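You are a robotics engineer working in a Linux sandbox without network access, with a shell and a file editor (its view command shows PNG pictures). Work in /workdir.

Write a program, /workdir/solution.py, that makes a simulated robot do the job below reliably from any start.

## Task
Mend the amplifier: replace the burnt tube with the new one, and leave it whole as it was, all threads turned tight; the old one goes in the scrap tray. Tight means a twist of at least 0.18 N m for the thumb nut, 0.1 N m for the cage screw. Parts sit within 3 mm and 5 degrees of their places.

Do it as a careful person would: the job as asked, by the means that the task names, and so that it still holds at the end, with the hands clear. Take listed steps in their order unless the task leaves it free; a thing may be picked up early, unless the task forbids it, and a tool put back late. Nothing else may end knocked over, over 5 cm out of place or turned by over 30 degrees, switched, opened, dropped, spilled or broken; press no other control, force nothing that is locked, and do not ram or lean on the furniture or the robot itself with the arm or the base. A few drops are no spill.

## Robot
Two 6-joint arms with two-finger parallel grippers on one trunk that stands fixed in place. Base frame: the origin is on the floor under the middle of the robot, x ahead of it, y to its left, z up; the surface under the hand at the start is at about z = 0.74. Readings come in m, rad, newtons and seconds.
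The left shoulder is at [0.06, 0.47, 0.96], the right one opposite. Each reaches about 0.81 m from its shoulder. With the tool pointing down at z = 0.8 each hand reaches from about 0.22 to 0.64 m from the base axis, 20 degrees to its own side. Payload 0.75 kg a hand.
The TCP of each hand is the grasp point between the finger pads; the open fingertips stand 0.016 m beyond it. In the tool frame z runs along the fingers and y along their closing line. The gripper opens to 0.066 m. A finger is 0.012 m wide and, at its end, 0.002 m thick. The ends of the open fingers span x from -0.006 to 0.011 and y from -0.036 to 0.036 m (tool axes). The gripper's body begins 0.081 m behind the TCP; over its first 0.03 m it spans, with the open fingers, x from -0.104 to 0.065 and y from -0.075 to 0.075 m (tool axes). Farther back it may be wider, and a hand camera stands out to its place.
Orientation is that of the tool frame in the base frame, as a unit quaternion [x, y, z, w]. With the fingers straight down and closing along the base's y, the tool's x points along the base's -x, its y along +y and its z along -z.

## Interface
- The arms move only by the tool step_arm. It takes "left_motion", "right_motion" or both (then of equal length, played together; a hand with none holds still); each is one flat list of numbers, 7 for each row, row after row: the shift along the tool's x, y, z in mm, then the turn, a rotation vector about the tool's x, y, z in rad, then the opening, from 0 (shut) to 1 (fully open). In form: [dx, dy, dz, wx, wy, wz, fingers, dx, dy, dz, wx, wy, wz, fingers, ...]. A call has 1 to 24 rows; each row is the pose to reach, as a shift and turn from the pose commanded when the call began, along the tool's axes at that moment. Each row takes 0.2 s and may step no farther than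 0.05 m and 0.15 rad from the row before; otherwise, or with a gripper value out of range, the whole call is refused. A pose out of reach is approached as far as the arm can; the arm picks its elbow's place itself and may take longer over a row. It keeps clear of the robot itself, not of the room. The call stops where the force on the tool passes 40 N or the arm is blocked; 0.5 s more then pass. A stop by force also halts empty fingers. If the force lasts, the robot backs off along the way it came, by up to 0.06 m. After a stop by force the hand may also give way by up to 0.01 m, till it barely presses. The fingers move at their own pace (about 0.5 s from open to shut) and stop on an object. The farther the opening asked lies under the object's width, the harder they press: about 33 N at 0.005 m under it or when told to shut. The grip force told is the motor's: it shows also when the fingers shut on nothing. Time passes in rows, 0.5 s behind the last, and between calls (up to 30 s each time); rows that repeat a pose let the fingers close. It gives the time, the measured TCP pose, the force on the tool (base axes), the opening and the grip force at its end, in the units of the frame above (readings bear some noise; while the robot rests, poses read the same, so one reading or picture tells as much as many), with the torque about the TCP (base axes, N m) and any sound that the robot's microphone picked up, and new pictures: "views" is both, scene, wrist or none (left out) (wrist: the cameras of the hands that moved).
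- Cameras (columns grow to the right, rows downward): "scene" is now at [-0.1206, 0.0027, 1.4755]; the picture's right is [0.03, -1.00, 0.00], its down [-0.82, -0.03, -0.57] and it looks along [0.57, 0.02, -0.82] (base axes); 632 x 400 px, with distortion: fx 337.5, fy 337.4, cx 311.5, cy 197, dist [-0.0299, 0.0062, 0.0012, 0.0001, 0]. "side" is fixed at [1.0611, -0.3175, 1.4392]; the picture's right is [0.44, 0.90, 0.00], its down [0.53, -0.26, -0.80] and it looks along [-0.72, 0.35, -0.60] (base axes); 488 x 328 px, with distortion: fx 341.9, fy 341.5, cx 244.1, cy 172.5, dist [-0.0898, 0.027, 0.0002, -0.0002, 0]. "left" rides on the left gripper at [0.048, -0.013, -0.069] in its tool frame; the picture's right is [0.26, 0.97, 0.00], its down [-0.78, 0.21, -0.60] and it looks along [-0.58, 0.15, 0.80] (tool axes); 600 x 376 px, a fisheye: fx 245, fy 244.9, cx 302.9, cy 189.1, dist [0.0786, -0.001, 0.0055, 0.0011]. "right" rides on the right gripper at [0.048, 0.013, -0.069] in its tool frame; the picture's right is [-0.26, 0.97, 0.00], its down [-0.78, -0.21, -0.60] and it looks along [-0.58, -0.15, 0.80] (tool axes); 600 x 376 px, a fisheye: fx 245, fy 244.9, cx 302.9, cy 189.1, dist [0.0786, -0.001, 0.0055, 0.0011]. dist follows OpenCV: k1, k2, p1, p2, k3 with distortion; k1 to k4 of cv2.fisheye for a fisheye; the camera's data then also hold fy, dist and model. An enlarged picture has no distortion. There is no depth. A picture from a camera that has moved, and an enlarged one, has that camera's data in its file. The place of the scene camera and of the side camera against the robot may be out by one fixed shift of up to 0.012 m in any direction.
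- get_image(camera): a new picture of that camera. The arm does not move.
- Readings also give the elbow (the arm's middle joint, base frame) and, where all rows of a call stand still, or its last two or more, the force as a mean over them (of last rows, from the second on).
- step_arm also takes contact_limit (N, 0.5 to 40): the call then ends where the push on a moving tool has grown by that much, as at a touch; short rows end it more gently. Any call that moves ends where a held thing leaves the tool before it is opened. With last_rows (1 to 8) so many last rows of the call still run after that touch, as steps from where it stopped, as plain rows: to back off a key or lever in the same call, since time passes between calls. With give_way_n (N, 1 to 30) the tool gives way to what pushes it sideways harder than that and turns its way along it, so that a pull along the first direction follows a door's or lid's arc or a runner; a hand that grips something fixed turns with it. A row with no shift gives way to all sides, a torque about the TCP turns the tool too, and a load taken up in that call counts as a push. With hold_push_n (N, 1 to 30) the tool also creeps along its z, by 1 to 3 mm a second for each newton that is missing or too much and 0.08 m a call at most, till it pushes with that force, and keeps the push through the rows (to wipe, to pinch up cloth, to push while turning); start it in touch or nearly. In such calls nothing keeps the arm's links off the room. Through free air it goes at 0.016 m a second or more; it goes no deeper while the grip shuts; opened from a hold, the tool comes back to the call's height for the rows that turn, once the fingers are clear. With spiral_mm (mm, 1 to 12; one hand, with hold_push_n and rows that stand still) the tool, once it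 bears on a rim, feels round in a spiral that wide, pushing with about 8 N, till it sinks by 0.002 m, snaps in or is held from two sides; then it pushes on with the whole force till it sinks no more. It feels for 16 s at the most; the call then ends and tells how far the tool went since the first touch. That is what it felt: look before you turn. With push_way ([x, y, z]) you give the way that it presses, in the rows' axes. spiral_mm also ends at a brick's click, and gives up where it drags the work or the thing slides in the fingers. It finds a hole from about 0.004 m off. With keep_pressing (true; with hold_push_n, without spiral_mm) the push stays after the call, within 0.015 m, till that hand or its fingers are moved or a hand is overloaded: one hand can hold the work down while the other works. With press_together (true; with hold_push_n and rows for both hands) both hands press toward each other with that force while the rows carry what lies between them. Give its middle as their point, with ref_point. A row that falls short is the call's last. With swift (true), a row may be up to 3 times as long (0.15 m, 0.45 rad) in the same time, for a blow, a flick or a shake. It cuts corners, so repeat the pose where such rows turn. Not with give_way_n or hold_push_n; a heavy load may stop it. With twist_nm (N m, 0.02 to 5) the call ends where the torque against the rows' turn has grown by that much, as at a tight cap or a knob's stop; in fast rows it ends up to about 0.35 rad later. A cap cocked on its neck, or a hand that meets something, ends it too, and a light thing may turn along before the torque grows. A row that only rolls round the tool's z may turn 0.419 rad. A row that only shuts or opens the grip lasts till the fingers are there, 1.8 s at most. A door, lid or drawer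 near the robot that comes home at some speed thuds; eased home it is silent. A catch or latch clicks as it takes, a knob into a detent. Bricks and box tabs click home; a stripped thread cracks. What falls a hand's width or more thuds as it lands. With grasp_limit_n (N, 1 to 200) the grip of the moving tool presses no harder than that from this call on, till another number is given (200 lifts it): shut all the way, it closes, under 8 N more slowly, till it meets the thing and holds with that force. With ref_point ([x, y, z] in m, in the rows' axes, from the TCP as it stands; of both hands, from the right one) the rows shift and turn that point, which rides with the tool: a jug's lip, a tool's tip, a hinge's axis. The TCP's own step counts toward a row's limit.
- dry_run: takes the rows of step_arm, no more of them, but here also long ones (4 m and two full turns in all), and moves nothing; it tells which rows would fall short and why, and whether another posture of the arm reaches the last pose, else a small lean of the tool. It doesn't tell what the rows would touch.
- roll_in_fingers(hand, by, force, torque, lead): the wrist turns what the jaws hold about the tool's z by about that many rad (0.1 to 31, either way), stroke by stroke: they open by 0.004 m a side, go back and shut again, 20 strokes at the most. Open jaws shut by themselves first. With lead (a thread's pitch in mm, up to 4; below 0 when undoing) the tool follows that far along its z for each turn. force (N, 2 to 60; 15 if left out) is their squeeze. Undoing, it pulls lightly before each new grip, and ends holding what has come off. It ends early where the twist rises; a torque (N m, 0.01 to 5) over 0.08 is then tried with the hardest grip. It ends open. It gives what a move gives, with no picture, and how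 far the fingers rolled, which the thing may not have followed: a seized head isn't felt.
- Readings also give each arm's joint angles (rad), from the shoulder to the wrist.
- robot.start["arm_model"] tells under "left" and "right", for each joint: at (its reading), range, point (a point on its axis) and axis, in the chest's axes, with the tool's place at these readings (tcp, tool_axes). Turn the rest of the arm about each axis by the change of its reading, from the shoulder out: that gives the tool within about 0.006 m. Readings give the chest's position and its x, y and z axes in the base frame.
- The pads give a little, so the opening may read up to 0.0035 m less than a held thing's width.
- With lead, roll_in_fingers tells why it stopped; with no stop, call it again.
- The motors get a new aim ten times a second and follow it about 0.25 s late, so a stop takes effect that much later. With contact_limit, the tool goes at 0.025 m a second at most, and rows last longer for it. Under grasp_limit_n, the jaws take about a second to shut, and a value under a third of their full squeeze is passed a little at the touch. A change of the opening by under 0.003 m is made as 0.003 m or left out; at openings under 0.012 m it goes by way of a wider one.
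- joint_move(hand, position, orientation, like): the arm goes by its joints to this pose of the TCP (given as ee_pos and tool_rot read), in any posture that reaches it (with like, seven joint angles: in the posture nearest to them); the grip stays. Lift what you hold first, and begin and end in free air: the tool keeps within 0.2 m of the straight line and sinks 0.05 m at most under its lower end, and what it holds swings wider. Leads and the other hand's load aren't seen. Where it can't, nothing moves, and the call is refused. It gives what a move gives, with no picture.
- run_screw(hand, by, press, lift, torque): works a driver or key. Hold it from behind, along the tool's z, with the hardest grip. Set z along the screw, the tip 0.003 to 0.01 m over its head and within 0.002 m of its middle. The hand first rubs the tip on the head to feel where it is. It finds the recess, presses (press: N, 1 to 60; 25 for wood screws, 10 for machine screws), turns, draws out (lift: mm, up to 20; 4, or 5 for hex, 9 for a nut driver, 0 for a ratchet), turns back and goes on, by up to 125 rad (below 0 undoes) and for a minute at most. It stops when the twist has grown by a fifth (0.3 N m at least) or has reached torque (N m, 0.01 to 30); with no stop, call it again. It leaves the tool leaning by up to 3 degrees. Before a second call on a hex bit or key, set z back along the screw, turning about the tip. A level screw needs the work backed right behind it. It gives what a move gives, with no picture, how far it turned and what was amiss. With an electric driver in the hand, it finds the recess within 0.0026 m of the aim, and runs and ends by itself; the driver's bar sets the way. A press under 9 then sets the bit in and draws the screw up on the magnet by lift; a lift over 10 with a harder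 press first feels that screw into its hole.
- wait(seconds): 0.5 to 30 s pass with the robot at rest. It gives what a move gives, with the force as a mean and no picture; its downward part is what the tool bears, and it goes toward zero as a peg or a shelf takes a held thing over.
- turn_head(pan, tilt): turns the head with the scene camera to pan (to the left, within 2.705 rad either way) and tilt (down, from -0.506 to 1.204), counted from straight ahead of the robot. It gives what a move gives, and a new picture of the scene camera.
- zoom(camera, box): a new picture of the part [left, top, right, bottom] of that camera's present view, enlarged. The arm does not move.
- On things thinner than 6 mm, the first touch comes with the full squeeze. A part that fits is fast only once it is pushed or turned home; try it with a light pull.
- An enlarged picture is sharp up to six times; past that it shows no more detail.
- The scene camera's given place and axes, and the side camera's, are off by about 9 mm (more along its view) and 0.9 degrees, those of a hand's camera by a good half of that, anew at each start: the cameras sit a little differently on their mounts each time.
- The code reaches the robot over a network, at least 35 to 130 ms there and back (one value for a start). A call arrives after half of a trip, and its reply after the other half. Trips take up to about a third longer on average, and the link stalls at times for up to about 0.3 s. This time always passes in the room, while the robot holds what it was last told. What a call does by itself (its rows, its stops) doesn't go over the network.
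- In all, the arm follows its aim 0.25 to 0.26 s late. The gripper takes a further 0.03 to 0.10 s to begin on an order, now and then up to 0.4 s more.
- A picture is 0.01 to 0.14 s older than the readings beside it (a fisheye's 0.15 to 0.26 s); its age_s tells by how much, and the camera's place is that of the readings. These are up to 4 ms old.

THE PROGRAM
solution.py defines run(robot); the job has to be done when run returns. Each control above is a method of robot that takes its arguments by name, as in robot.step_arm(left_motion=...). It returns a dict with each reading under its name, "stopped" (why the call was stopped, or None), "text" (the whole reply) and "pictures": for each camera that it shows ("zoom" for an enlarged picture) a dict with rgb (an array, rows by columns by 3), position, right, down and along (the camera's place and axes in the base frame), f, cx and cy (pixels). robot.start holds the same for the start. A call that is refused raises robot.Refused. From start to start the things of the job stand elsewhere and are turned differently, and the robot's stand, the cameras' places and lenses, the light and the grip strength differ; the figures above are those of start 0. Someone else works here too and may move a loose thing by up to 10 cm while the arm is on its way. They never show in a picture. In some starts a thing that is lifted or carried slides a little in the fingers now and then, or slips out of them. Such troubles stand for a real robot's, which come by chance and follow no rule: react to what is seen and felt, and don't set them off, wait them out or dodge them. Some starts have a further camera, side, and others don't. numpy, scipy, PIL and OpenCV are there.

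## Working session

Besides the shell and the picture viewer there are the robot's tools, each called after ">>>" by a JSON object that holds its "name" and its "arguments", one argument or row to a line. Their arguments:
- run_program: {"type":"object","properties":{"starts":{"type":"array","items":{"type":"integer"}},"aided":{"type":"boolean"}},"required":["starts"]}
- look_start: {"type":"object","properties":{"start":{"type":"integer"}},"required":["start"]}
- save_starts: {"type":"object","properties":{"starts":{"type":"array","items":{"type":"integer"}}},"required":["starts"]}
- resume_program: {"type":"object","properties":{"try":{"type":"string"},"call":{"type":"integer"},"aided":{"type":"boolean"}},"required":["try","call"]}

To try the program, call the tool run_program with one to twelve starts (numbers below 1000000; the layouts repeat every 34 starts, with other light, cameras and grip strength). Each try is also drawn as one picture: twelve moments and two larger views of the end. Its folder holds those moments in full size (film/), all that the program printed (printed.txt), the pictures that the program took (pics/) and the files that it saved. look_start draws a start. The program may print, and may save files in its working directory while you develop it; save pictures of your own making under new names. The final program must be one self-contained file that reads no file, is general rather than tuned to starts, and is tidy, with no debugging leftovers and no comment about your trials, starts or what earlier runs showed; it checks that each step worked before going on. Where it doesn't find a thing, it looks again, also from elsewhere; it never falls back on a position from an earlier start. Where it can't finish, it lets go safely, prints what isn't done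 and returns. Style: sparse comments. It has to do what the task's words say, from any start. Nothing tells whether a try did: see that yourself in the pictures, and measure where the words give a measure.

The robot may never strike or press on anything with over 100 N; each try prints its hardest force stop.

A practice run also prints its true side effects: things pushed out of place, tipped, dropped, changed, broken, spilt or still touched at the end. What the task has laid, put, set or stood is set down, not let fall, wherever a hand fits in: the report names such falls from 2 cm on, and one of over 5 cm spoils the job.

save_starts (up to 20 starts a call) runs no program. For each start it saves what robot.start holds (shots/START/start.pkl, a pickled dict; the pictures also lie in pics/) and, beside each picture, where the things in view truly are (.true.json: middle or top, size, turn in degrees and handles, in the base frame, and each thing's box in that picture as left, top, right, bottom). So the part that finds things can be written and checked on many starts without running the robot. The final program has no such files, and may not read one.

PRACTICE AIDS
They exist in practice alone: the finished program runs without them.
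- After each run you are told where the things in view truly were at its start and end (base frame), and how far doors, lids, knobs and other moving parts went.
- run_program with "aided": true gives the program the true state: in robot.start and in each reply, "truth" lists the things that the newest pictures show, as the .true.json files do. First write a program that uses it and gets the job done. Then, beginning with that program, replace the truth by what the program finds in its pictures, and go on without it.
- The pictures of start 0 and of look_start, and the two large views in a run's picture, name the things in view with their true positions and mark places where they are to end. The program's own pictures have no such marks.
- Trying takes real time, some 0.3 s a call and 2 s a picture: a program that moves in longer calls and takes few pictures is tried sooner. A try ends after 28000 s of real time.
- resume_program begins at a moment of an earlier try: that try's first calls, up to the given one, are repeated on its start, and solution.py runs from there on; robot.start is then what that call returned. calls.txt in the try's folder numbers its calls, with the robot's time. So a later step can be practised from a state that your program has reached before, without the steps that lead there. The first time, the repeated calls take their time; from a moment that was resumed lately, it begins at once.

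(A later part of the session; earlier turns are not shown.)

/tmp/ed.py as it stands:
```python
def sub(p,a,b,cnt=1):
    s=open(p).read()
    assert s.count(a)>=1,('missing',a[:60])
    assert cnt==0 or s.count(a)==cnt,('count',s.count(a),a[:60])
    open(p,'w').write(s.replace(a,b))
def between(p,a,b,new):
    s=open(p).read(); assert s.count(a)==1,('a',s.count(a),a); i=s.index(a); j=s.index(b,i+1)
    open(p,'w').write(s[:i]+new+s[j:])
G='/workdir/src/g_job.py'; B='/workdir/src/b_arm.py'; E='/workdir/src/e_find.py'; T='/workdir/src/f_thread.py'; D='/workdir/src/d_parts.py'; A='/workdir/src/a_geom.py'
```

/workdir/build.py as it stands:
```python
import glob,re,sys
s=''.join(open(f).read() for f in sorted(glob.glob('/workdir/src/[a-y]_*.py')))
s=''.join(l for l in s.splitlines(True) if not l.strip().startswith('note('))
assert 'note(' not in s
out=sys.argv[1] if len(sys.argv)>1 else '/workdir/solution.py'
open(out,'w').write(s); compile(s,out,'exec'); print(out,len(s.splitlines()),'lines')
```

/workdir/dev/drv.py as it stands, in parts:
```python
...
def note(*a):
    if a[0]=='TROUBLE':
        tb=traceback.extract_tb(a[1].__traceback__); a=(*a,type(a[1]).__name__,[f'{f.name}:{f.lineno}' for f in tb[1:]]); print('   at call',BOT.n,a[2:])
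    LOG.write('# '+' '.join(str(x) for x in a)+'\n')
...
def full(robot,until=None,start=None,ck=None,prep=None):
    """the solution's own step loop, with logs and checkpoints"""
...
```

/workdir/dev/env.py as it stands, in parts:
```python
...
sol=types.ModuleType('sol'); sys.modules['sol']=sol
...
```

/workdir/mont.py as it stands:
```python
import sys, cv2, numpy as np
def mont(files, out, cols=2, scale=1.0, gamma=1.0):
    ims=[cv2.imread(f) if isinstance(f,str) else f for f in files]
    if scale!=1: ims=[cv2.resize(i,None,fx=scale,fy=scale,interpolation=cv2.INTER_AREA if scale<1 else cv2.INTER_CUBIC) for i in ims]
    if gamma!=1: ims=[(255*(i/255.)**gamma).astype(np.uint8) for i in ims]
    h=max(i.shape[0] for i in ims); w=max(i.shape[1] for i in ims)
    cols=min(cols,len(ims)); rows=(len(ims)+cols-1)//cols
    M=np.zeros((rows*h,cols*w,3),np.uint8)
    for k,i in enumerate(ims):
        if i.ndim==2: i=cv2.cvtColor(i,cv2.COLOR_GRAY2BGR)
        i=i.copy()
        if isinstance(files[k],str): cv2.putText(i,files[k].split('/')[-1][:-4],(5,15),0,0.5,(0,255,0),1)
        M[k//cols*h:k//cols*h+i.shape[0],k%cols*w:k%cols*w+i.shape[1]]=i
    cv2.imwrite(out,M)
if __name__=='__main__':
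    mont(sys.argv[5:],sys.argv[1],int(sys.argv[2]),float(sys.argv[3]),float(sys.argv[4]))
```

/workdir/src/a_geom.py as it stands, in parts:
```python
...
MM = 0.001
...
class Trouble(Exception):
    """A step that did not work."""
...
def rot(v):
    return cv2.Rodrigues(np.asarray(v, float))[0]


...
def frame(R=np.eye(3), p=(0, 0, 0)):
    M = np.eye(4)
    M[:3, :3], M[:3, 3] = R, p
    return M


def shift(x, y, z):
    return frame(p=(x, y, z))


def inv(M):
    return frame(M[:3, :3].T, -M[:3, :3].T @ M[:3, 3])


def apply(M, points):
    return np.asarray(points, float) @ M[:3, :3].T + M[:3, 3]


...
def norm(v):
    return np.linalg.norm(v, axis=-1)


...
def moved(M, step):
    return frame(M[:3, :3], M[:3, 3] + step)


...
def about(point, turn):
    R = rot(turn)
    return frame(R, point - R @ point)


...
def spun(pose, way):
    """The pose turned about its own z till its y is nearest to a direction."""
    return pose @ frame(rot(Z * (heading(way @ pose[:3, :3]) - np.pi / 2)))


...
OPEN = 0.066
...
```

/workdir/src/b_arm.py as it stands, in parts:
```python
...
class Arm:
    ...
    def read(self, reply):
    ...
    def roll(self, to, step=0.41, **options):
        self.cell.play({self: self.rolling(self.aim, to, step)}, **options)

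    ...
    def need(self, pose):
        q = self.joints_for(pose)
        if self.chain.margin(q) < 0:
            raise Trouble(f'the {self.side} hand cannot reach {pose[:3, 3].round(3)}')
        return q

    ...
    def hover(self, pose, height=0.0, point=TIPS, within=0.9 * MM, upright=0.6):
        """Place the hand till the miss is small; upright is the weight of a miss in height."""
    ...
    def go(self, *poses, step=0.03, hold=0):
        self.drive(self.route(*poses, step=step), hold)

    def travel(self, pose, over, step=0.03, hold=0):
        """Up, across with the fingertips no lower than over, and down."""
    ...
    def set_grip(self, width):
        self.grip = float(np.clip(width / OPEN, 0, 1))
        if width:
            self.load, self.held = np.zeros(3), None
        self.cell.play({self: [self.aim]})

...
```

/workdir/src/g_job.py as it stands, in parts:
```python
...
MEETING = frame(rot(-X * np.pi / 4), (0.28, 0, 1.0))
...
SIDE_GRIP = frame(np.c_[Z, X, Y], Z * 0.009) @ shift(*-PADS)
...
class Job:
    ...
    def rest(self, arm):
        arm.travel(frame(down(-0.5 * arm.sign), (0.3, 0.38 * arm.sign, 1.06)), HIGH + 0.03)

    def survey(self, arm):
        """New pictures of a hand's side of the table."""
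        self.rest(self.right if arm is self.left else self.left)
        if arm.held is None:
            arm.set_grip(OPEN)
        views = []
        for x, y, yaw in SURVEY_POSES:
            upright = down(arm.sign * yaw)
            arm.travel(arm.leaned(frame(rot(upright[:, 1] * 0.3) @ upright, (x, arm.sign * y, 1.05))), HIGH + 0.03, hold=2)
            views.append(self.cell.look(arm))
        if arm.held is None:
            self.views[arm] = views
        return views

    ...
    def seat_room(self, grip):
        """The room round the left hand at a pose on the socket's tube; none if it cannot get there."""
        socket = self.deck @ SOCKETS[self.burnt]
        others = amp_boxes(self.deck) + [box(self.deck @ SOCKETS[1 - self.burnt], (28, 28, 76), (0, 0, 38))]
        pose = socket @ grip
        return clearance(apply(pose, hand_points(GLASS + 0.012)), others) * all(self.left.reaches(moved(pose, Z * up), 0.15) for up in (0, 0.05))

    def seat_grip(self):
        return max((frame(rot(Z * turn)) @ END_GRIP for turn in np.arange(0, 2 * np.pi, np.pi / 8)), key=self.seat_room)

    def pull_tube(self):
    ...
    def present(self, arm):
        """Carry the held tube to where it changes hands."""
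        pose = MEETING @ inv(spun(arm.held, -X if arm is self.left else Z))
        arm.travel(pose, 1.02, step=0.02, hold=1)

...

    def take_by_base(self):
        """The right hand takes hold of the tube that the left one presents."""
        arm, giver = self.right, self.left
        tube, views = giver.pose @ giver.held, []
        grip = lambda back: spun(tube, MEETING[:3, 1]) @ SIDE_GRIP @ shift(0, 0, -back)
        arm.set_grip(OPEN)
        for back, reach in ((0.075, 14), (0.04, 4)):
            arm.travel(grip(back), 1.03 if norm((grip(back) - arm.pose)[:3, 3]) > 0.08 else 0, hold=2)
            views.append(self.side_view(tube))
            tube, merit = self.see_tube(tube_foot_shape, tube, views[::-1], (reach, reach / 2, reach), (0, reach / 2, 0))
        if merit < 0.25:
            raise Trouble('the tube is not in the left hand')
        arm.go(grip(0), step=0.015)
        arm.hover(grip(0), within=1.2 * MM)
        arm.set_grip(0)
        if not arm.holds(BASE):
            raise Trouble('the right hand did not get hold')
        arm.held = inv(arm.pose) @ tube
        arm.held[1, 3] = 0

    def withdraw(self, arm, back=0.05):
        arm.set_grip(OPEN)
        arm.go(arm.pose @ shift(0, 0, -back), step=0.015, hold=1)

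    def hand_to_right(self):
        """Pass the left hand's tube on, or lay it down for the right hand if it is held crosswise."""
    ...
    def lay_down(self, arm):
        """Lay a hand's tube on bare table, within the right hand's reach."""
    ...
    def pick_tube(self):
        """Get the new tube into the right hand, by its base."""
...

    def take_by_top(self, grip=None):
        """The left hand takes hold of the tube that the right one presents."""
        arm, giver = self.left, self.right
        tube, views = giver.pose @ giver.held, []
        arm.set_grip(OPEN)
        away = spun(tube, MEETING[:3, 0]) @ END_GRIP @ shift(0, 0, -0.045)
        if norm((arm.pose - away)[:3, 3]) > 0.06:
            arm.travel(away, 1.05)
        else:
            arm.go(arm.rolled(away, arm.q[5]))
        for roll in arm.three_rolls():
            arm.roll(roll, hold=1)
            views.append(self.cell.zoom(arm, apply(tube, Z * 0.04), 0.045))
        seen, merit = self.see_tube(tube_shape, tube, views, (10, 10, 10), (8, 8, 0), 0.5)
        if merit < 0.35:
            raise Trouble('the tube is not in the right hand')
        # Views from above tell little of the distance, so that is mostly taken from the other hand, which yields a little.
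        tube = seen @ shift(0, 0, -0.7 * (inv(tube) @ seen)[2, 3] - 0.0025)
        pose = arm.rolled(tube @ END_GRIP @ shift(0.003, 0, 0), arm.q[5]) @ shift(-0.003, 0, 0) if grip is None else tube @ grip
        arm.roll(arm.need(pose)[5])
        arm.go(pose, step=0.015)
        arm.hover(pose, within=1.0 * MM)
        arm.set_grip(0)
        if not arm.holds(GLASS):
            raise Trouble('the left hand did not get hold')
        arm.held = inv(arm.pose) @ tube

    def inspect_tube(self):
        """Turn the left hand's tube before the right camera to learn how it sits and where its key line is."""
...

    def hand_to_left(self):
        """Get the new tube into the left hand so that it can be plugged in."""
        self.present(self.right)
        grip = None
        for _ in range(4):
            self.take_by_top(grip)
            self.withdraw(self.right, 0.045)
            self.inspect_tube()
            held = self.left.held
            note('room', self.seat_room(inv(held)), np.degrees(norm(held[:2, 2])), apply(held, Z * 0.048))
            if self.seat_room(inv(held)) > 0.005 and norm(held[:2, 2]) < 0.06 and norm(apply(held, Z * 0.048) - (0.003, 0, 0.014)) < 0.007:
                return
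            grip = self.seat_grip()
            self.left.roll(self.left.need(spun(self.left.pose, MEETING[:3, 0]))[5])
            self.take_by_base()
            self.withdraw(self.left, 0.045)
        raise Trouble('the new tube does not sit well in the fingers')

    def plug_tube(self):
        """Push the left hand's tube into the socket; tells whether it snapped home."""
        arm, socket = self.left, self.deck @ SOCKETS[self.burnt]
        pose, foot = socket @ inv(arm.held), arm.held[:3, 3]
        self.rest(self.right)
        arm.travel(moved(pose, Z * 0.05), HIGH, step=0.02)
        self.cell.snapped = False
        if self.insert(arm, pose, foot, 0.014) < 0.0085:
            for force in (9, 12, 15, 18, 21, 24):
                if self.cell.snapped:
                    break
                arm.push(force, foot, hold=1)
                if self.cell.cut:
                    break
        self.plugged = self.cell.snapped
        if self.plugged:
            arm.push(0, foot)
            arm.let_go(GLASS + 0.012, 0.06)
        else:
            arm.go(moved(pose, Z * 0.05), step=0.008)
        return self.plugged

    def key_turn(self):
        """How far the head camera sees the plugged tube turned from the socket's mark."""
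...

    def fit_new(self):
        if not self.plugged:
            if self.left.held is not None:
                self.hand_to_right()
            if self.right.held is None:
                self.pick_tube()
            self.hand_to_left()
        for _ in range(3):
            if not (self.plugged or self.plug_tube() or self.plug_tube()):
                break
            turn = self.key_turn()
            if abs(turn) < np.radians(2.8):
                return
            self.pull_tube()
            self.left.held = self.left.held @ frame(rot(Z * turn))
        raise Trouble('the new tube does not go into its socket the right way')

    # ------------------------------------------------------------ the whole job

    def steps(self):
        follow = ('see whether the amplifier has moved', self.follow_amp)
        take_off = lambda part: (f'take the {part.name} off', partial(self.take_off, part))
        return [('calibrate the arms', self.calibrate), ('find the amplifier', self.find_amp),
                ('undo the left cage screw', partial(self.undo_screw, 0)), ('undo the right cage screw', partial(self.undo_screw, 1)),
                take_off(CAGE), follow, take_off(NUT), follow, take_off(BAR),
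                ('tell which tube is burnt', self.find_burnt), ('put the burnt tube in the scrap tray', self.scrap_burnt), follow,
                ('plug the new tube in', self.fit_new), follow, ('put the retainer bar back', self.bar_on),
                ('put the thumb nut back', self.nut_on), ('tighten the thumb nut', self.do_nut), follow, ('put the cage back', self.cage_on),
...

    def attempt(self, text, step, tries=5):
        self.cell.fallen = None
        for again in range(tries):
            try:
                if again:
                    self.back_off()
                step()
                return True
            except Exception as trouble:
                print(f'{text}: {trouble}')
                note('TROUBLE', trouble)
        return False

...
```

```bash
cd /workdir; cp -r src old/src_098; cat > /tmp/e1.py <<'E'
exec(open('/tmp/ed.py').read())
sub(G,'''    def take_by_base(self):
''','''    def base_grip(self, tube, back=0.0):
        return spun(tube, MEETING[:3, 1]) @ SIDE_GRIP @ shift(0, 0, -back)

    def take_by_base(self):
''')
sub(G,'''        grip = lambda back: spun(tube, MEETING[:3, 1]) @ SIDE_GRIP @ shift(0, 0, -back)
        arm.set_grip(OPEN)
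        for back, reach in ((0.075, 14), (0.04, 4)):
            arm.travel(grip(back), 1.03 if norm((grip(back) - arm.pose)[:3, 3]) > 0.08 else 0, hold=2)
''','''        arm.set_grip(OPEN)
        for back, reach in ((0.075, 14), (0.04, 4)):
            pose = self.base_grip(tube, back)
            arm.travel(pose, 1.03 if norm((pose - arm.pose)[:3, 3]) > 0.08 else 0, hold=2)
''')
sub(G,'''        arm.go(grip(0), step=0.015)
        arm.hover(grip(0), within=1.2 * MM)
''','''        arm.go(self.base_grip(tube), step=0.015)
        arm.hover(self.base_grip(tube), within=1.2 * MM)
''')
sub(G,'''    def take_by_top(self, grip=None):
        """The left hand takes hold of the tube that the right one presents."""
''','''    def take_by_top(self, grip=None):
        """The left hand takes over the tube that the right one presents."""
''')
sub(G,'''            raise Trouble('the left hand did not get hold')
        arm.held = inv(arm.pose) @ tube
''','''            raise Trouble('the left hand did not get hold')
        arm.held = inv(arm.pose) @ tube
        self.withdraw(giver, 0.045)
''')
s=open(G).read()
a=s.index('    def hand_to_left(self):'); b=s.index('    def plug_tube(self):')
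s=s[:a]+'''    def settle_tube(self):
        """Take the left hand's tube anew till it is seen to sit so that it can be plugged in."""
        for _ in range(4):
            self.inspect_tube()
            held = self.left.held
            note('room', self.seat_room(inv(held)), np.degrees(norm(held[:2, 2])), apply(held, Z * 0.048))
            if self.seat_room(inv(held)) > 0.005 and norm(held[:2, 2]) < 0.06 and norm(apply(held, Z * 0.048) - (0.003, 0, 0.014)) < 0.007:
                return
            self.left.roll(self.left.need(spun(self.left.pose, MEETING[:3, 0]))[5])
            self.take_by_base()
            self.withdraw(self.left, 0.045)
            self.take_by_top(self.seat_grip())
        raise Trouble('the new tube does not sit well in the fingers')

'''+s[b:]
a=s.index('    def fit_new(self):'); b=s.index('    # ------------------------------------------------------------ the whole job')
s=s[:a]+'''    def fit_new(self):
        left, right = self.left, self.right
        if not self.plugged:
            # A tube that the left hand could not take over may sit askew, so it is picked up afresh.
            if right.held is not None:
                self.lay_down(right)
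            if left.held is not None:
                self.hand_to_right()
            if right.held is None:
                self.pick_tube()
            self.present(right)
            self.take_by_top()
            self.settle_tube()
        for _ in range(5):
            if self.plugged or self.plug_tube():
                turn = self.key_turn()
                if abs(turn) < np.radians(2.8):
                    return
                self.pull_tube()
                left.held = left.held @ frame(rot(Z * turn))
            else:
                self.present(left)
                right.travel(self.base_grip(left.pose @ left.held, 0.045), 1.03)
                self.settle_tube()
        raise Trouble('the new tube does not go into its socket the right way')

'''+s[b:]
s=s.replace('def attempt(self, text, step, tries=5)','def attempt(self, text, step, tries=6)')
open(G,'w').write(s)
E
python /tmp/e1.py; grep -n "hand_to_left" src/*.py dev/*.py; cat runs/098_start609/solution.py; sed -n 88,130p dev/drv.py
```

```text
exec(open('/workdir/dev/drv.py').read())
def run(robot): full(robot)
    r=cell.call('zoom',camera='scene',box=[int(v) for v in (*uv.min(0).clip(0),*np.minimum(uv.max(0),lens.size))]); cv2.imwrite(f's/{tag}.jpg',(255*(r['pictures']['zoom']['rgb'][...,::-1]/255.)**0.7).astype(np.uint8))
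    note('snap',tag,[(t['name'],t['centre'],t['yaw'],t['tilt']) for t in r.get('truth') or [] if t['name'] in names])
def hand(job,arm,tag,names=()):
    os.makedirs('s',exist_ok=True); r=job.cell.call('get_image',camera=arm.side); v=View(r['pictures'][arm.side],arm); keep(tag,v)
    cv2.imwrite(f's/{tag}.jpg',(255*(v.rgb[...,::-1]/255.)**0.7).astype(np.uint8))
    note('hand',tag,[(t['name'],t['centre'],t['yaw'],t['tilt']) for t in r.get('truth') or [] if t['name'] in names]); return v
NAMES=['cal','amp','u0','u1','cageoff','p0','nutoff','p1','baroff','which','scrap','p2','new','p3','baron','nuton','nuttight','p4','cageon','d0','d1']
def full(robot,until=None,start=None,ck=None,prep=None):
    """the solution's own step loop, with logs and checkpoints"""
    global LOG,BOT
    LOG=open('log.txt','w'); os.makedirs('f',exist_ok=True); bot=BOT=Bot(robot); t0=time.time()
    job=bot.job=restore(bot,ck) if bot.clock>0 else sol.Job(bot); job.__dict__.setdefault('done',0); line=[]
    if 'part' not in job.__dict__:
        job.part=None; job.cell.fallen=None; job.done+=job.done>7
        for k in ('head_error','deck','burnt'): job.__dict__.setdefault(k,None)
    if start is not None: job.done=NAMES.index(start)
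    if bot.clock>0:
        for a in job.cell.arms: a.read(robot.start)
    try:
        for k,(text,step) in enumerate(job.steps()):
            if k<job.done: continue
            note('=====',NAMES[k])
            if prep:
                def step(real=step,todo=[prep]):
                    if todo: todo.pop()(job); raise Trouble('resumed')
                    real()
                prep=None
            if not job.attempt(text,step): print('GAVE UP at',NAMES[k]); break
            job.done=k+1; job.cell.call('wait',seconds=0.5); save(job,bot,NAMES[k]); line.append(f'{NAMES[k]}@{bot.n}')
            if NAMES[k] in SNAPS: snap(job,NAMES[k],job.amp[job.left][:3,3]-Z*0.07,0.17,SNAPS[NAMES[k]])
            if NAMES[k]==until: break
        if until is None: job.attempt('empty',job.empty_hands); job.attempt('clear',job.clear_hands)
    except Exception as e:
        tb=traceback.extract_tb(e.__traceback__); print('FAILED',repr(e),[f'{f.name}:{f.lineno}' for f in tb[1:]])
        try:
            job.cell.call('wait',seconds=1.0); r=job.cell.call('get_image',camera='scene'); cv2.imwrite('fail.png',r['pictures']['scene']['rgb'][...,::-1])
        except Exception as e: print(e)
    finally:
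        print(line[-1:],f't={bot.clock:.0f} n={bot.n} real={time.time()-t0:.0f} cpu={time.process_time():.0f}')
        pickle.dump(SHOTS,open('shots.pkl','wb')); pickle.dump(FITS,open('fits.pkl','wb'))
SNAPS={}
```

```bash
cd /workdir; cat > solution.py <<'E'
exec(open('/workdir/dev/drv.py').read())
def once(name,fault):
    real=getattr(sol.Job,name); todo=[fault]
    def f(self,*a,**k):
        if todo and todo[0](self,*a): todo.pop()
        return real(self,*a,**k)
    setattr(sol.Job,name,f)
def f1(job,arm):
    if arm is job.right: arm.held=about(PADS,Y*0.42)@arm.held; note('FAULT swing'); return True
def f2(job):
    job.left.held=shift(0.008,0,0)@job.left.held; note('FAULT offset'); return True
once('present',f1); once('plug_tube',f2)
def run(robot): full(robot,until='new',ck='/workdir/runs/098_start609/ck_*_p2.pkl')
E
sed -n 311p runs/098_start609/calls.txt | cut -c1-150; grep -n "^311\b" runs/098_start609/calls.txt | cut -c1-150; grep -n "PADS" dev/env.py dev/drv.py | head -3; sed -n 1,12p dev/env.py
```

```text
311 634.9 s wait
311:311 634.9 s wait
import glob as _g, pickle, sys, time, os
import types
sol=types.ModuleType('sol'); sys.modules['sol']=sol
for _f in sorted(_g.glob('/workdir/src/[a-y]_*.py')): exec(compile(open(_f).read(),_f,'exec'),sol.__dict__)
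globals().update({k:v for k,v in sol.__dict__.items() if not k.startswith('__')})
np.set_printoptions(precision=4,suppress=True,linewidth=170)
class Rec:
    def __init__(s,robot):
        s.robot=robot; s.log=[('start',{},robot.start)]; s.Refused=robot.Refused; s.start=robot.start
    def __getattr__(s,name):
        def f(**kw):
            r=getattr(s.robot,name)(**kw); s.log.append((name,kw,r)); return r
```

>>> {"name": "resume_program", "arguments": {
  "try": "098_start609",
  "call": 311
}}

```text
start 609: the program ran to its end; ended at 832 s after 108 calls; force stops 0; side effects: none; picture: runs/099_start609/film.png
truly, at the start (base frame, m): tube retainer bar middle [0.336, 0.172, 0.879], turned -45.0 degrees; tube cage middle [0.353, 0.155, 0.873], turned -45.0 degrees; rectifier tube middle [0.4, 0.108, 0.838], turned -45.0 degrees; tube middle [0.361, 0.146, 0.842], turned -45.0 degrees; tube middle [0.385, -0.03, 0.755], turned -86.0 degrees; thumb nut middle [0.336, 0.172, 0.893], turned -45.0 degrees; cage screw middle [0.276, 0.231, 0.916], turned -45.0 degrees; cage screw middle [0.429, 0.078, 0.916], turned -45.0 degrees; burnt tube middle [0.31, 0.197, 0.842], turned -45.0 degrees; scrap top [0.613, -0.096, 0.744], turned 130.0 degrees; tube power amplifier middle [0.378, 0.18, 0.829], turned -45.0 degrees; cross screwdriver middle [0.562, 0.045, 0.755], turned 43.0 degrees; leaflet middle [0.588, 0.344, 0.873], turned -41.0 degrees
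truly, at the end (base frame, m): tube retainer bar middle [0.301, -0.06, 0.746], turned -45.0 degrees; tube cage middle [0.344, 0.587, 0.817], turned 45.0 degrees; rectifier tube middle [0.4, 0.108, 0.838], turned -45.0 degrees; tube middle [0.361, 0.146, 0.842], turned -45.0 degrees; tube middle [0.31, 0.197, 0.842], turned -47.0 degrees; thumb nut middle [0.271, 0.015, 0.748], turned 43.0 degrees; cage screw middle [0.268, 0.51, 0.86], turned 179.0 degrees; cage screw middle [0.42, 0.663, 0.86], turned 180.0 degrees; burnt tube middle [0.602, -0.101, 0.76], turned -68.0 degrees; scrap top [0.613, -0.096, 0.744], turned 130.0 degrees; tube power amplifier middle [0.378, 0.18, 0.829], turned -45.0 degrees; leaflet middle [0.588, 0.344, 0.873], turned -41.0 degrees; cross screwdriver middle [0.562, 0.045, 0.755], turned 43.0 degrees
restored /workdir/runs/098_start609/ck_634.9_p2.pkl
plug the new tube in: the tube is not in the right hand
   at call 29 ('Trouble', ['fit_new:966', 'take_by_top:852'])
['new@108'] t=832 n=108 real=243 cpu=18
```

```bash
cd /workdir; grep -v "^# fit\|^#   miss" runs/099_start609/log.txt | cut -c1-130 | awk 'NR>22' | grep -v "zoom\|hover\|roll<" | head -70
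```

```text
# FAULT swing
20 677.9 r go<travel<present n=24 tip=[ 331.3   -6.8 1020.5] tilt=[ 4.6 11.5] q6=1.752 bend=0.78 w=31.3 sq=33 F=[ -9.5 -19.3  -9.2
21 680.5 r go<travel<present n=10 tip=[280.    0.8 998.4] tilt=[-0.3  5.6] q6=2.668 bend=0.77 w=31.3 sq=33 F=[11.3 22.8  5.2] 
22 681.2 l set_grip<take_by_top<fit_new n=1 tip=[ 302.2  379.9 1044.9] tilt=[0.2 0.1] q6=-0.195 bend=1.71 w=65.9 sq=0 F=[-1.9  0. 
23 684.6 l go<travel<take_by_top n=14 tip=[ 279.2   66.1 1060.1] tilt=[  0.  -40.2] q6=-1.052 bend=1.60 w=65.9 sq=0 F=[-7.8 10.8 -
# TROUBLE the tube is not in the right hand Trouble ['fit_new:966', 'take_by_top:852']
30 690.1 dry_run allowed<first_possible<bring_down every row is in reach
31 697.4 r go<travel<bring_down n=24 tip=[ 533.5 -226.5  845.7] tilt=[39.7 -1.7] q6=1.651 bend=1.65 w=31.7 sq=33 F=[1.  3.8 4.8] 
32 698.4 r go<travel<bring_down n=2 tip=[ 533.6 -225.2  808. ] tilt=[38.4 -0.1] q6=1.756 bend=1.66 w=31.7 sq=33 F=[-2.  -0.4  4.6]
34 703.8 r lower<bring_down<lay_down n=15 tip=[ 531.5 -226.8  755.3] tilt=[38.7 -0. ] q6=2.094 bend=1.66 w=31.3 sq=32 F=[-4.2 -4.3
35 704.8 r set_grip<let_go<lay_down n=1 tip=[ 529.9 -226.8  752.5] tilt=[38.3 -0. ] q6=2.089 bend=1.66 w=42.5 sq=0 F=[-7.1 -5.2  5
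36 706.5 r go<let_go<lay_down n=6 tip=[ 530.  -226.9  800.3] tilt=[33.8 -2.7] q6=1.400 bend=1.58 w=42.5 sq=0 F=[-1.1 -1.4 -7.7] 
37 711.5 l go<travel<rest n=21 tip=[ 299.9  380.1 1044.2] tilt=[-0.  -0.2] q6=-0.197 bend=1.71 w=65.9 sq=0 F=[ 7.6 -4.4  4.8] 
38 712.4 r set_grip<look_about<look_at n=1 tip=[ 530.9 -226.3  802.7] tilt=[33.8 -2.7] q6=1.389 bend=1.58 w=65.9 sq=0 F=[ 3.3  2.4
39 717.9 r go<travel<look_about n=24 tip=[ 532.6 -226.6  962. ] tilt=[0.1 0. ] q6=2.101 bend=0.65 w=65.9 sq=0 F=[19.9 10.8  5.1] 
40 718.8 r go<travel<look_about n=2 tip=[ 532.6 -226.9  960.5] tilt=[ 0.1 -0. ] q6=2.101 bend=0.66 w=65.9 sq=0 F=[20.4 11.6  4.6] 
41 718.8 get_image look<look_about<look_at 
43 720.9 get_image look<look_about<look_at 
45 722.9 get_image look<look_about<look_at 
46 725.0 l go<travel<rest n=1 tip=[ 298.8  381.4 1043.6] tilt=[-0.1  0.1] q6=-0.200 bend=1.72 w=65.9 sq=0 F=[-8.2  4.9 -6.4] 
47 725.8 r set_grip<look_about<look_at n=1 tip=[ 532.1 -227.6  962.4] tilt=[-0.   0.1] q6=-2.096 bend=0.66 w=65.9 sq=0 F=[17.3  9.
48 727.8 r go<travel<look_about n=7 tip=[ 503.4 -225.   928.5] tilt=[-0.2 -0.1] q6=-2.100 bend=0.94 w=65.9 sq=0 F=[5.1 2.3 5.8] 
49 727.8 get_image look<look_about<look_at 
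51 729.9 get_image look<look_about<look_at 
53 731.9 get_image look<look_about<look_at 
# close 0.41391742414238086
55 731.9 dry_run allowed<first_possible<take_up every row is in reach
# grip 0.033 [6.1 0.1] [[0.0, -0.002, 1.0, -0.009], [0.0, -1.0, -0.002, 0.0], [1.0, -0.0, 0.0, 0.007]]
56 736.6 r set_grip<grasp<take_up n=1 tip=[ 503.9 -224.4  926.1] tilt=[-0.3 -0.4] q6=2.098 bend=0.94 w=45.0 sq=0 F=[-5.  -3.2  0.2
57 742.0 r go<travel<grasp n=24 tip=[ 528.4 -225.5  798. ] tilt=[ 4.2 -1.1] q6=0.503 bend=1.08 w=45.0 sq=0 F=[2.2 2.8 5.3] 
60 747.8 r lower<grasp<take_up n=7 tip=[ 531.3 -223.8  746.6] tilt=[5.9 0.1] q6=0.516 bend=1.13 w=45.0 sq=0 F=[2.7 2.5 4.8] 
63 753.2 r set_grip<grasp<take_up n=1 tip=[ 531.  -224.5  746.1] tilt=[6.2 0.3] q6=0.510 bend=1.14 w=31.3 sq=33 F=[5.3 5.8 7.8] 
64 754.8 r go<take_up<pick_tube n=5 tip=[ 530.1 -224.8  773. ] tilt=[5.8 0.1] q6=0.505 bend=1.13 w=31.3 sq=33 F=[-1.5 -0.2 -8.6] 
65 760.4 r go<travel<present n=24 tip=[ 366.9  -71.4 1018.5] tilt=[ 2.2 29.7] q6=1.520 bend=1.31 w=31.3 sq=33 F=[13.  11.6  2.6] 
66 762.7 r go<travel<present n=9 tip=[279.5   7.9 998.3] tilt=[ 0.  40.4] q6=2.124 bend=1.53 w=31.3 sq=33 F=[1.3 1.1 6.4] 
67 763.5 l set_grip<take_by_top<fit_new n=1 tip=[ 301.7  379.7 1046.3] tilt=[ 0.3 -0. ] q6=-0.200 bend=1.70 w=65.9 sq=0 F=[-2.2  1
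68 766.9 l go<travel<take_by_top n=14 tip=[ 280.1   66.1 1063.8] tilt=[ -0.1 -40.2] q6=-1.048 bend=1.59 w=65.9 sq=0 F=[-7.1 10.5 -
76 775.0 l go<take_by_top<fit_new n=4 tip=[ 276.7   31.8 1027.6] tilt=[  1.5 -39.5] q6=2.075 bend=1.59 w=65.9 sq=0 F=[1.4 1.5 5.2]
80 782.1 l set_grip<take_by_top<fit_new n=1 tip=[ 275.3   28.  1028.9] tilt=[  1.4 -39.5] q6=2.085 bend=1.58 w=24.5 sq=33 F=[ 1.6 
81 783.1 r set_grip<withdraw<take_by_top n=1 tip=[278.6   7.8 993.7] tilt=[-0.1 40.1] q6=2.126 bend=1.54 w=65.9 sq=0 F=[1.4 1.1 1.
82 784.5 r go<withdraw<take_by_top n=4 tip=[ 278.9  -23.3 1025.1] tilt=[-0.1 40.3] q6=2.135 bend=1.58 w=65.9 sq=0 F=[ 7.9 12.8  0.
# misses [[2.3, 3.6, -0.6], [4.2, 11.0, 0.1], [6.6, -3.7, 0.4], [5.6, -3.9, 0.5], [2.1, 6.9, -1.7], [0.9, 3.7, -0.4]] [2.7648 0.53
# room 0.012708631540425322 0.039164033643079785 [-0.0005  0.0002  0.0133]
# FAULT offset
95 799.9 r go<travel<rest n=20 tip=[ 298.6 -377.9 1044.7] tilt=[0.2 0.1] q6=-0.140 bend=1.73 w=65.9 sq=0 F=[-3.   0.6 -7.7] 
96 805.4 l go<travel<plug_tube n=24 tip=[289.1 121.5 999.3] tilt=[ -0.9 -21.1] q6=0.236 bend=1.56 w=24.5 sq=33 F=[-1.1  0.5 -2.9] 
97 810.7 l go<travel<plug_tube n=24 tip=[302.5 205.9 942.1] tilt=[0.  0.3] q6=2.889 bend=1.64 w=24.5 sq=32 F=[ 1.3 -1.9  6. ] 
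98 811.7 l go<travel<plug_tube n=2 tip=[303.3 205.8 905.2] tilt=[-0.   0.3] q6=2.889 bend=1.71 w=24.5 sq=33 F=[ 0.9 -2.   5.6] 
102 819.3 l lower<insert<plug_tube n=7 tip=[306.9 197.1 872.1] tilt=[ 1.2 -1.8] q6=2.887 bend=1.77 w=24.5 sq=33 F=[ 2.9 -7.1 25.6]
103 827.5 l feel_in<insert<plug_tube n=2 tip=[305.8 196.8 857.8] tilt=[ 0.5 -0.2] q6=2.906 bend=1.76 w=24.5 sq=33 F=[ 1.4 -0.9  3.
104 828.3 l push<plug_tube<fit_new n=1 tip=[305.7 196.7 857.9] tilt=[ 0.5 -0.2] q6=2.908 bend=1.76 w=24.5 sq=33 F=[-1.8  1.4 -2.4]
105 829.3 l set_grip<let_go<plug_tube n=1 tip=[305.8 196.5 858. ] tilt=[ 0.5 -0.2] q6=2.909 bend=1.76 w=38.2 sq=0 F=[ 4.4 -4.9 -3.
106 831.1 l go<let_go<plug_tube n=6 tip=[306.6 195.1 921.3] tilt=[ 1.3 -1. ] q6=2.913 bend=1.67 w=38.2 sq=0 F=[ 0.9  0.8 -9. ] 
# key -1.6839230036701422 0.7687219264917076
108 832.2 wait  
```

```bash
cd /workdir; cat > solution.py <<'E'
exec(open('/workdir/dev/drv.py').read())
real=sol.Job.plug_tube; todo=[1]
def plug(self):
    if todo:
        todo.pop(); note('FAULT'); self.rest(self.right); self.left.travel(moved(self.deck@SOCKETS[self.burnt]@inv(self.left.held),Z*0.05),HIGH,step=0.02); return False
    return real(self)
sol.Job.plug_tube=plug
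def run(robot): full(robot,until='new',ck='/workdir/runs/098_start609/ck_*_p2.pkl')
E
```

```text
(no output)
```

>>> {"name": "resume_program", "arguments": {
  "try": "098_start609",
  "call": 311
}}

```text
start 609: the program ran to its end; ended at 813 s after 118 calls; force stops 0; side effects: none; picture: runs/100_start609/film.png
truly, at the start (base frame, m): tube retainer bar middle [0.336, 0.172, 0.879], turned -45.0 degrees; tube cage middle [0.353, 0.155, 0.873], turned -45.0 degrees; rectifier tube middle [0.4, 0.108, 0.838], turned -45.0 degrees; tube middle [0.361, 0.146, 0.842], turned -45.0 degrees; tube middle [0.385, -0.03, 0.755], turned -86.0 degrees; thumb nut middle [0.336, 0.172, 0.893], turned -45.0 degrees; cage screw middle [0.276, 0.231, 0.916], turned -45.0 degrees; cage screw middle [0.429, 0.078, 0.916], turned -45.0 degrees; burnt tube middle [0.31, 0.197, 0.842], turned -45.0 degrees; scrap top [0.613, -0.096, 0.744], turned 130.0 degrees; tube power amplifier middle [0.378, 0.18, 0.829], turned -45.0 degrees; cross screwdriver middle [0.562, 0.045, 0.755], turned 43.0 degrees; leaflet middle [0.588, 0.344, 0.873], turned -41.0 degrees
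truly, at the end (base frame, m): tube retainer bar middle [0.301, -0.06, 0.746], turned -45.0 degrees; tube cage middle [0.344, 0.587, 0.817], turned 45.0 degrees; rectifier tube middle [0.4, 0.108, 0.838], turned -45.0 degrees; tube middle [0.361, 0.146, 0.842], turned -45.0 degrees; tube middle [0.31, 0.197, 0.842], turned -46.0 degrees; thumb nut middle [0.271, 0.015, 0.748], turned 43.0 degrees; cage screw middle [0.268, 0.51, 0.86], turned 179.0 degrees; cage screw middle [0.42, 0.663, 0.86], turned 180.0 degrees; burnt tube middle [0.602, -0.101, 0.76], turned -68.0 degrees; scrap top [0.613, -0.096, 0.744], turned 130.0 degrees; tube power amplifier middle [0.378, 0.18, 0.829], turned -45.0 degrees; leaflet middle [0.588, 0.344, 0.873], turned -41.0 degrees; cross screwdriver middle [0.562, 0.045, 0.755], turned 43.0 degrees
restored /workdir/runs/098_start609/ck_634.9_p2.pkl
['new@118'] t=813 n=118 real=193 cpu=15
```

```bash
cd /workdir; grep -v "^# fit\|^#   miss" runs/100_start609/log.txt | cut -c1-150 | awk '/FAULT/{p=1} p' | grep -v "zoom\|hover\|roll<" | head -40
```

```text
# FAULT
89 760.7 r go<travel<rest n=23 tip=[ 298.5 -378.2 1043.9] tilt=[0.1 0.2] q6=-0.143 bend=1.73 w=65.5 sq=0 F=[ 3.2  2.8 -4.4] 
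90 766.1 l go<travel<fit_new n=24 tip=[306.4 197.2 943.3] tilt=[ 0.2 -0.6] q6=-0.073 bend=1.62 w=24.5 sq=33 F=[ 1.1 -1.3  5.6] 
91 767.1 l go<travel<fit_new n=2 tip=[306.8 198.  906.1] tilt=[ 0.2 -0.5] q6=-0.072 bend=1.69 w=24.5 sq=32 F=[ 1.2 -2.4  5.5] 
92 772.6 l go<travel<present n=24 tip=[ 284.9   70.9 1029. ] tilt=[ -1.6 -33.5] q6=1.599 bend=1.54 w=24.5 sq=32 F=[1.7 0.2 6. ] 
93 774.3 l go<travel<present n=6 tip=[ 280.3   35.7 1028. ] tilt=[  0.1 -39.7] q6=2.086 bend=1.58 w=24.5 sq=33 F=[ 3.6 -1.8  5.9] 
94 779.3 r go<travel<fit_new n=22 tip=[ 279.9  -16.4 1024.2] tilt=[ 0.  40.7] q6=2.122 bend=1.56 w=65.5 sq=0 F=[2.2 0.8 6.4] 
# misses [[3.6, 20.3, -0.1], [3.2, 2.8, -1.1], [3.5, 5.1, 0.6], [3.6, 9.1, 0.6], [3.6, 19.6, 0.5], [3.6, 17.3, 0.5]] [-0.0968  0.1344  3.5145] [-0.501
# room 0.013699848225140128 0.3246497500923369 [0.0021 0.0001 0.0132]
107 794.9 r go<travel<rest n=20 tip=[ 299.2 -379.9 1044.1] tilt=[-0. -0.] q6=-0.151 bend=1.73 w=65.5 sq=0 F=[-0.2  1.  -8.9] 
108 800.3 l go<travel<plug_tube n=24 tip=[305.8 197.5 923.2] tilt=[-0.1  0.1] q6=-0.150 bend=1.65 w=24.5 sq=33 F=[ 1.3 -1.6  6.1] 
109 801.1 l go<travel<plug_tube n=1 tip=[306.1 196.9 903.3] tilt=[-0.1  0.1] q6=-0.151 bend=1.69 w=24.5 sq=33 F=[ 1.2 -2.   5.4] 
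112 806.9 l lower<insert<plug_tube n=7 tip=[307.1 195.5 860.9] tilt=[-0.  -0.2] q6=-0.152 bend=1.75 w=24.5 sq=33 F=[ 1.7 -3.4 12.7] 
113 808.3 l lower<insert<plug_tube n=4 tip=[307.3 195.3 859.3] tilt=[ 0.2 -0.5] q6=-0.155 bend=1.75 w=24.5 sq=33 F=[-3.5  2.1 24. ] heard: snap
114 809.3 l push<plug_tube<fit_new n=2 tip=[306.7 195.9 859.4] tilt=[ 0.3 -0.6] q6=-0.155 bend=1.76 w=24.5 sq=33 F=[  6.3 -10.3   4.3] 
115 810.2 l set_grip<let_go<plug_tube n=1 tip=[307.  195.8 859.3] tilt=[ 0.4 -0.7] q6=-0.155 bend=1.76 w=38.5 sq=0 F=[ 5.1 -6.4  2. ] 
116 812.0 l go<let_go<plug_tube n=6 tip=[305.9 197.7 917.1] tilt=[ 0.4 -0.5] q6=-0.157 bend=1.67 w=38.5 sq=0 F=[ 0.3 -0.5 -8.8] 
# key -0.7381447349368438 0.7557769176637379
118 813.2 wait  
```

```bash
cd /workdir; python build.py; python /tmp/lint.py; wc solution.py; grep -n "note(\|open(\|pickle" solution.py | head; tail -14 solution.py; head -20 solution.py; cp solution.py old/solution_101.py
```

```text
/workdir/solution.py 2359 lines
unused top set()
undefined set()
self attrs undefined {'sum'}
long lines 2 161
  2359  14664 116871 solution.py
        for arm in self.cell.arms:
            self.rest(arm)


def run(robot):
    job = Job(robot)
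    steps = job.steps()
    while steps and job.attempt(*steps[0]):
        steps.pop(0)
    if steps:
        job.attempt('draw back', job.back_off, 1)
        job.attempt('set down what the hands hold', job.empty_hands)
    job.attempt('clear the hands', job.clear_hands)
    print('Not done: ' + '; '.join(text for text, _ in steps) if steps else 'The amplifier is mended.')
"""Swap the burnt tube of a caged amplifier with two light arms and their cameras."""
import re
from dataclasses import dataclass
from functools import cached_property, partial
from itertools import product

import cv2
import numpy as np
from scipy import ndimage
from scipy.spatial.transform import Rotation

MM = 0.001
X, Y, Z = np.eye(3)
DOWN = np.diag([-1.0, 1.0, -1.0])


class Trouble(Exception):
    """A step that did not work."""
```

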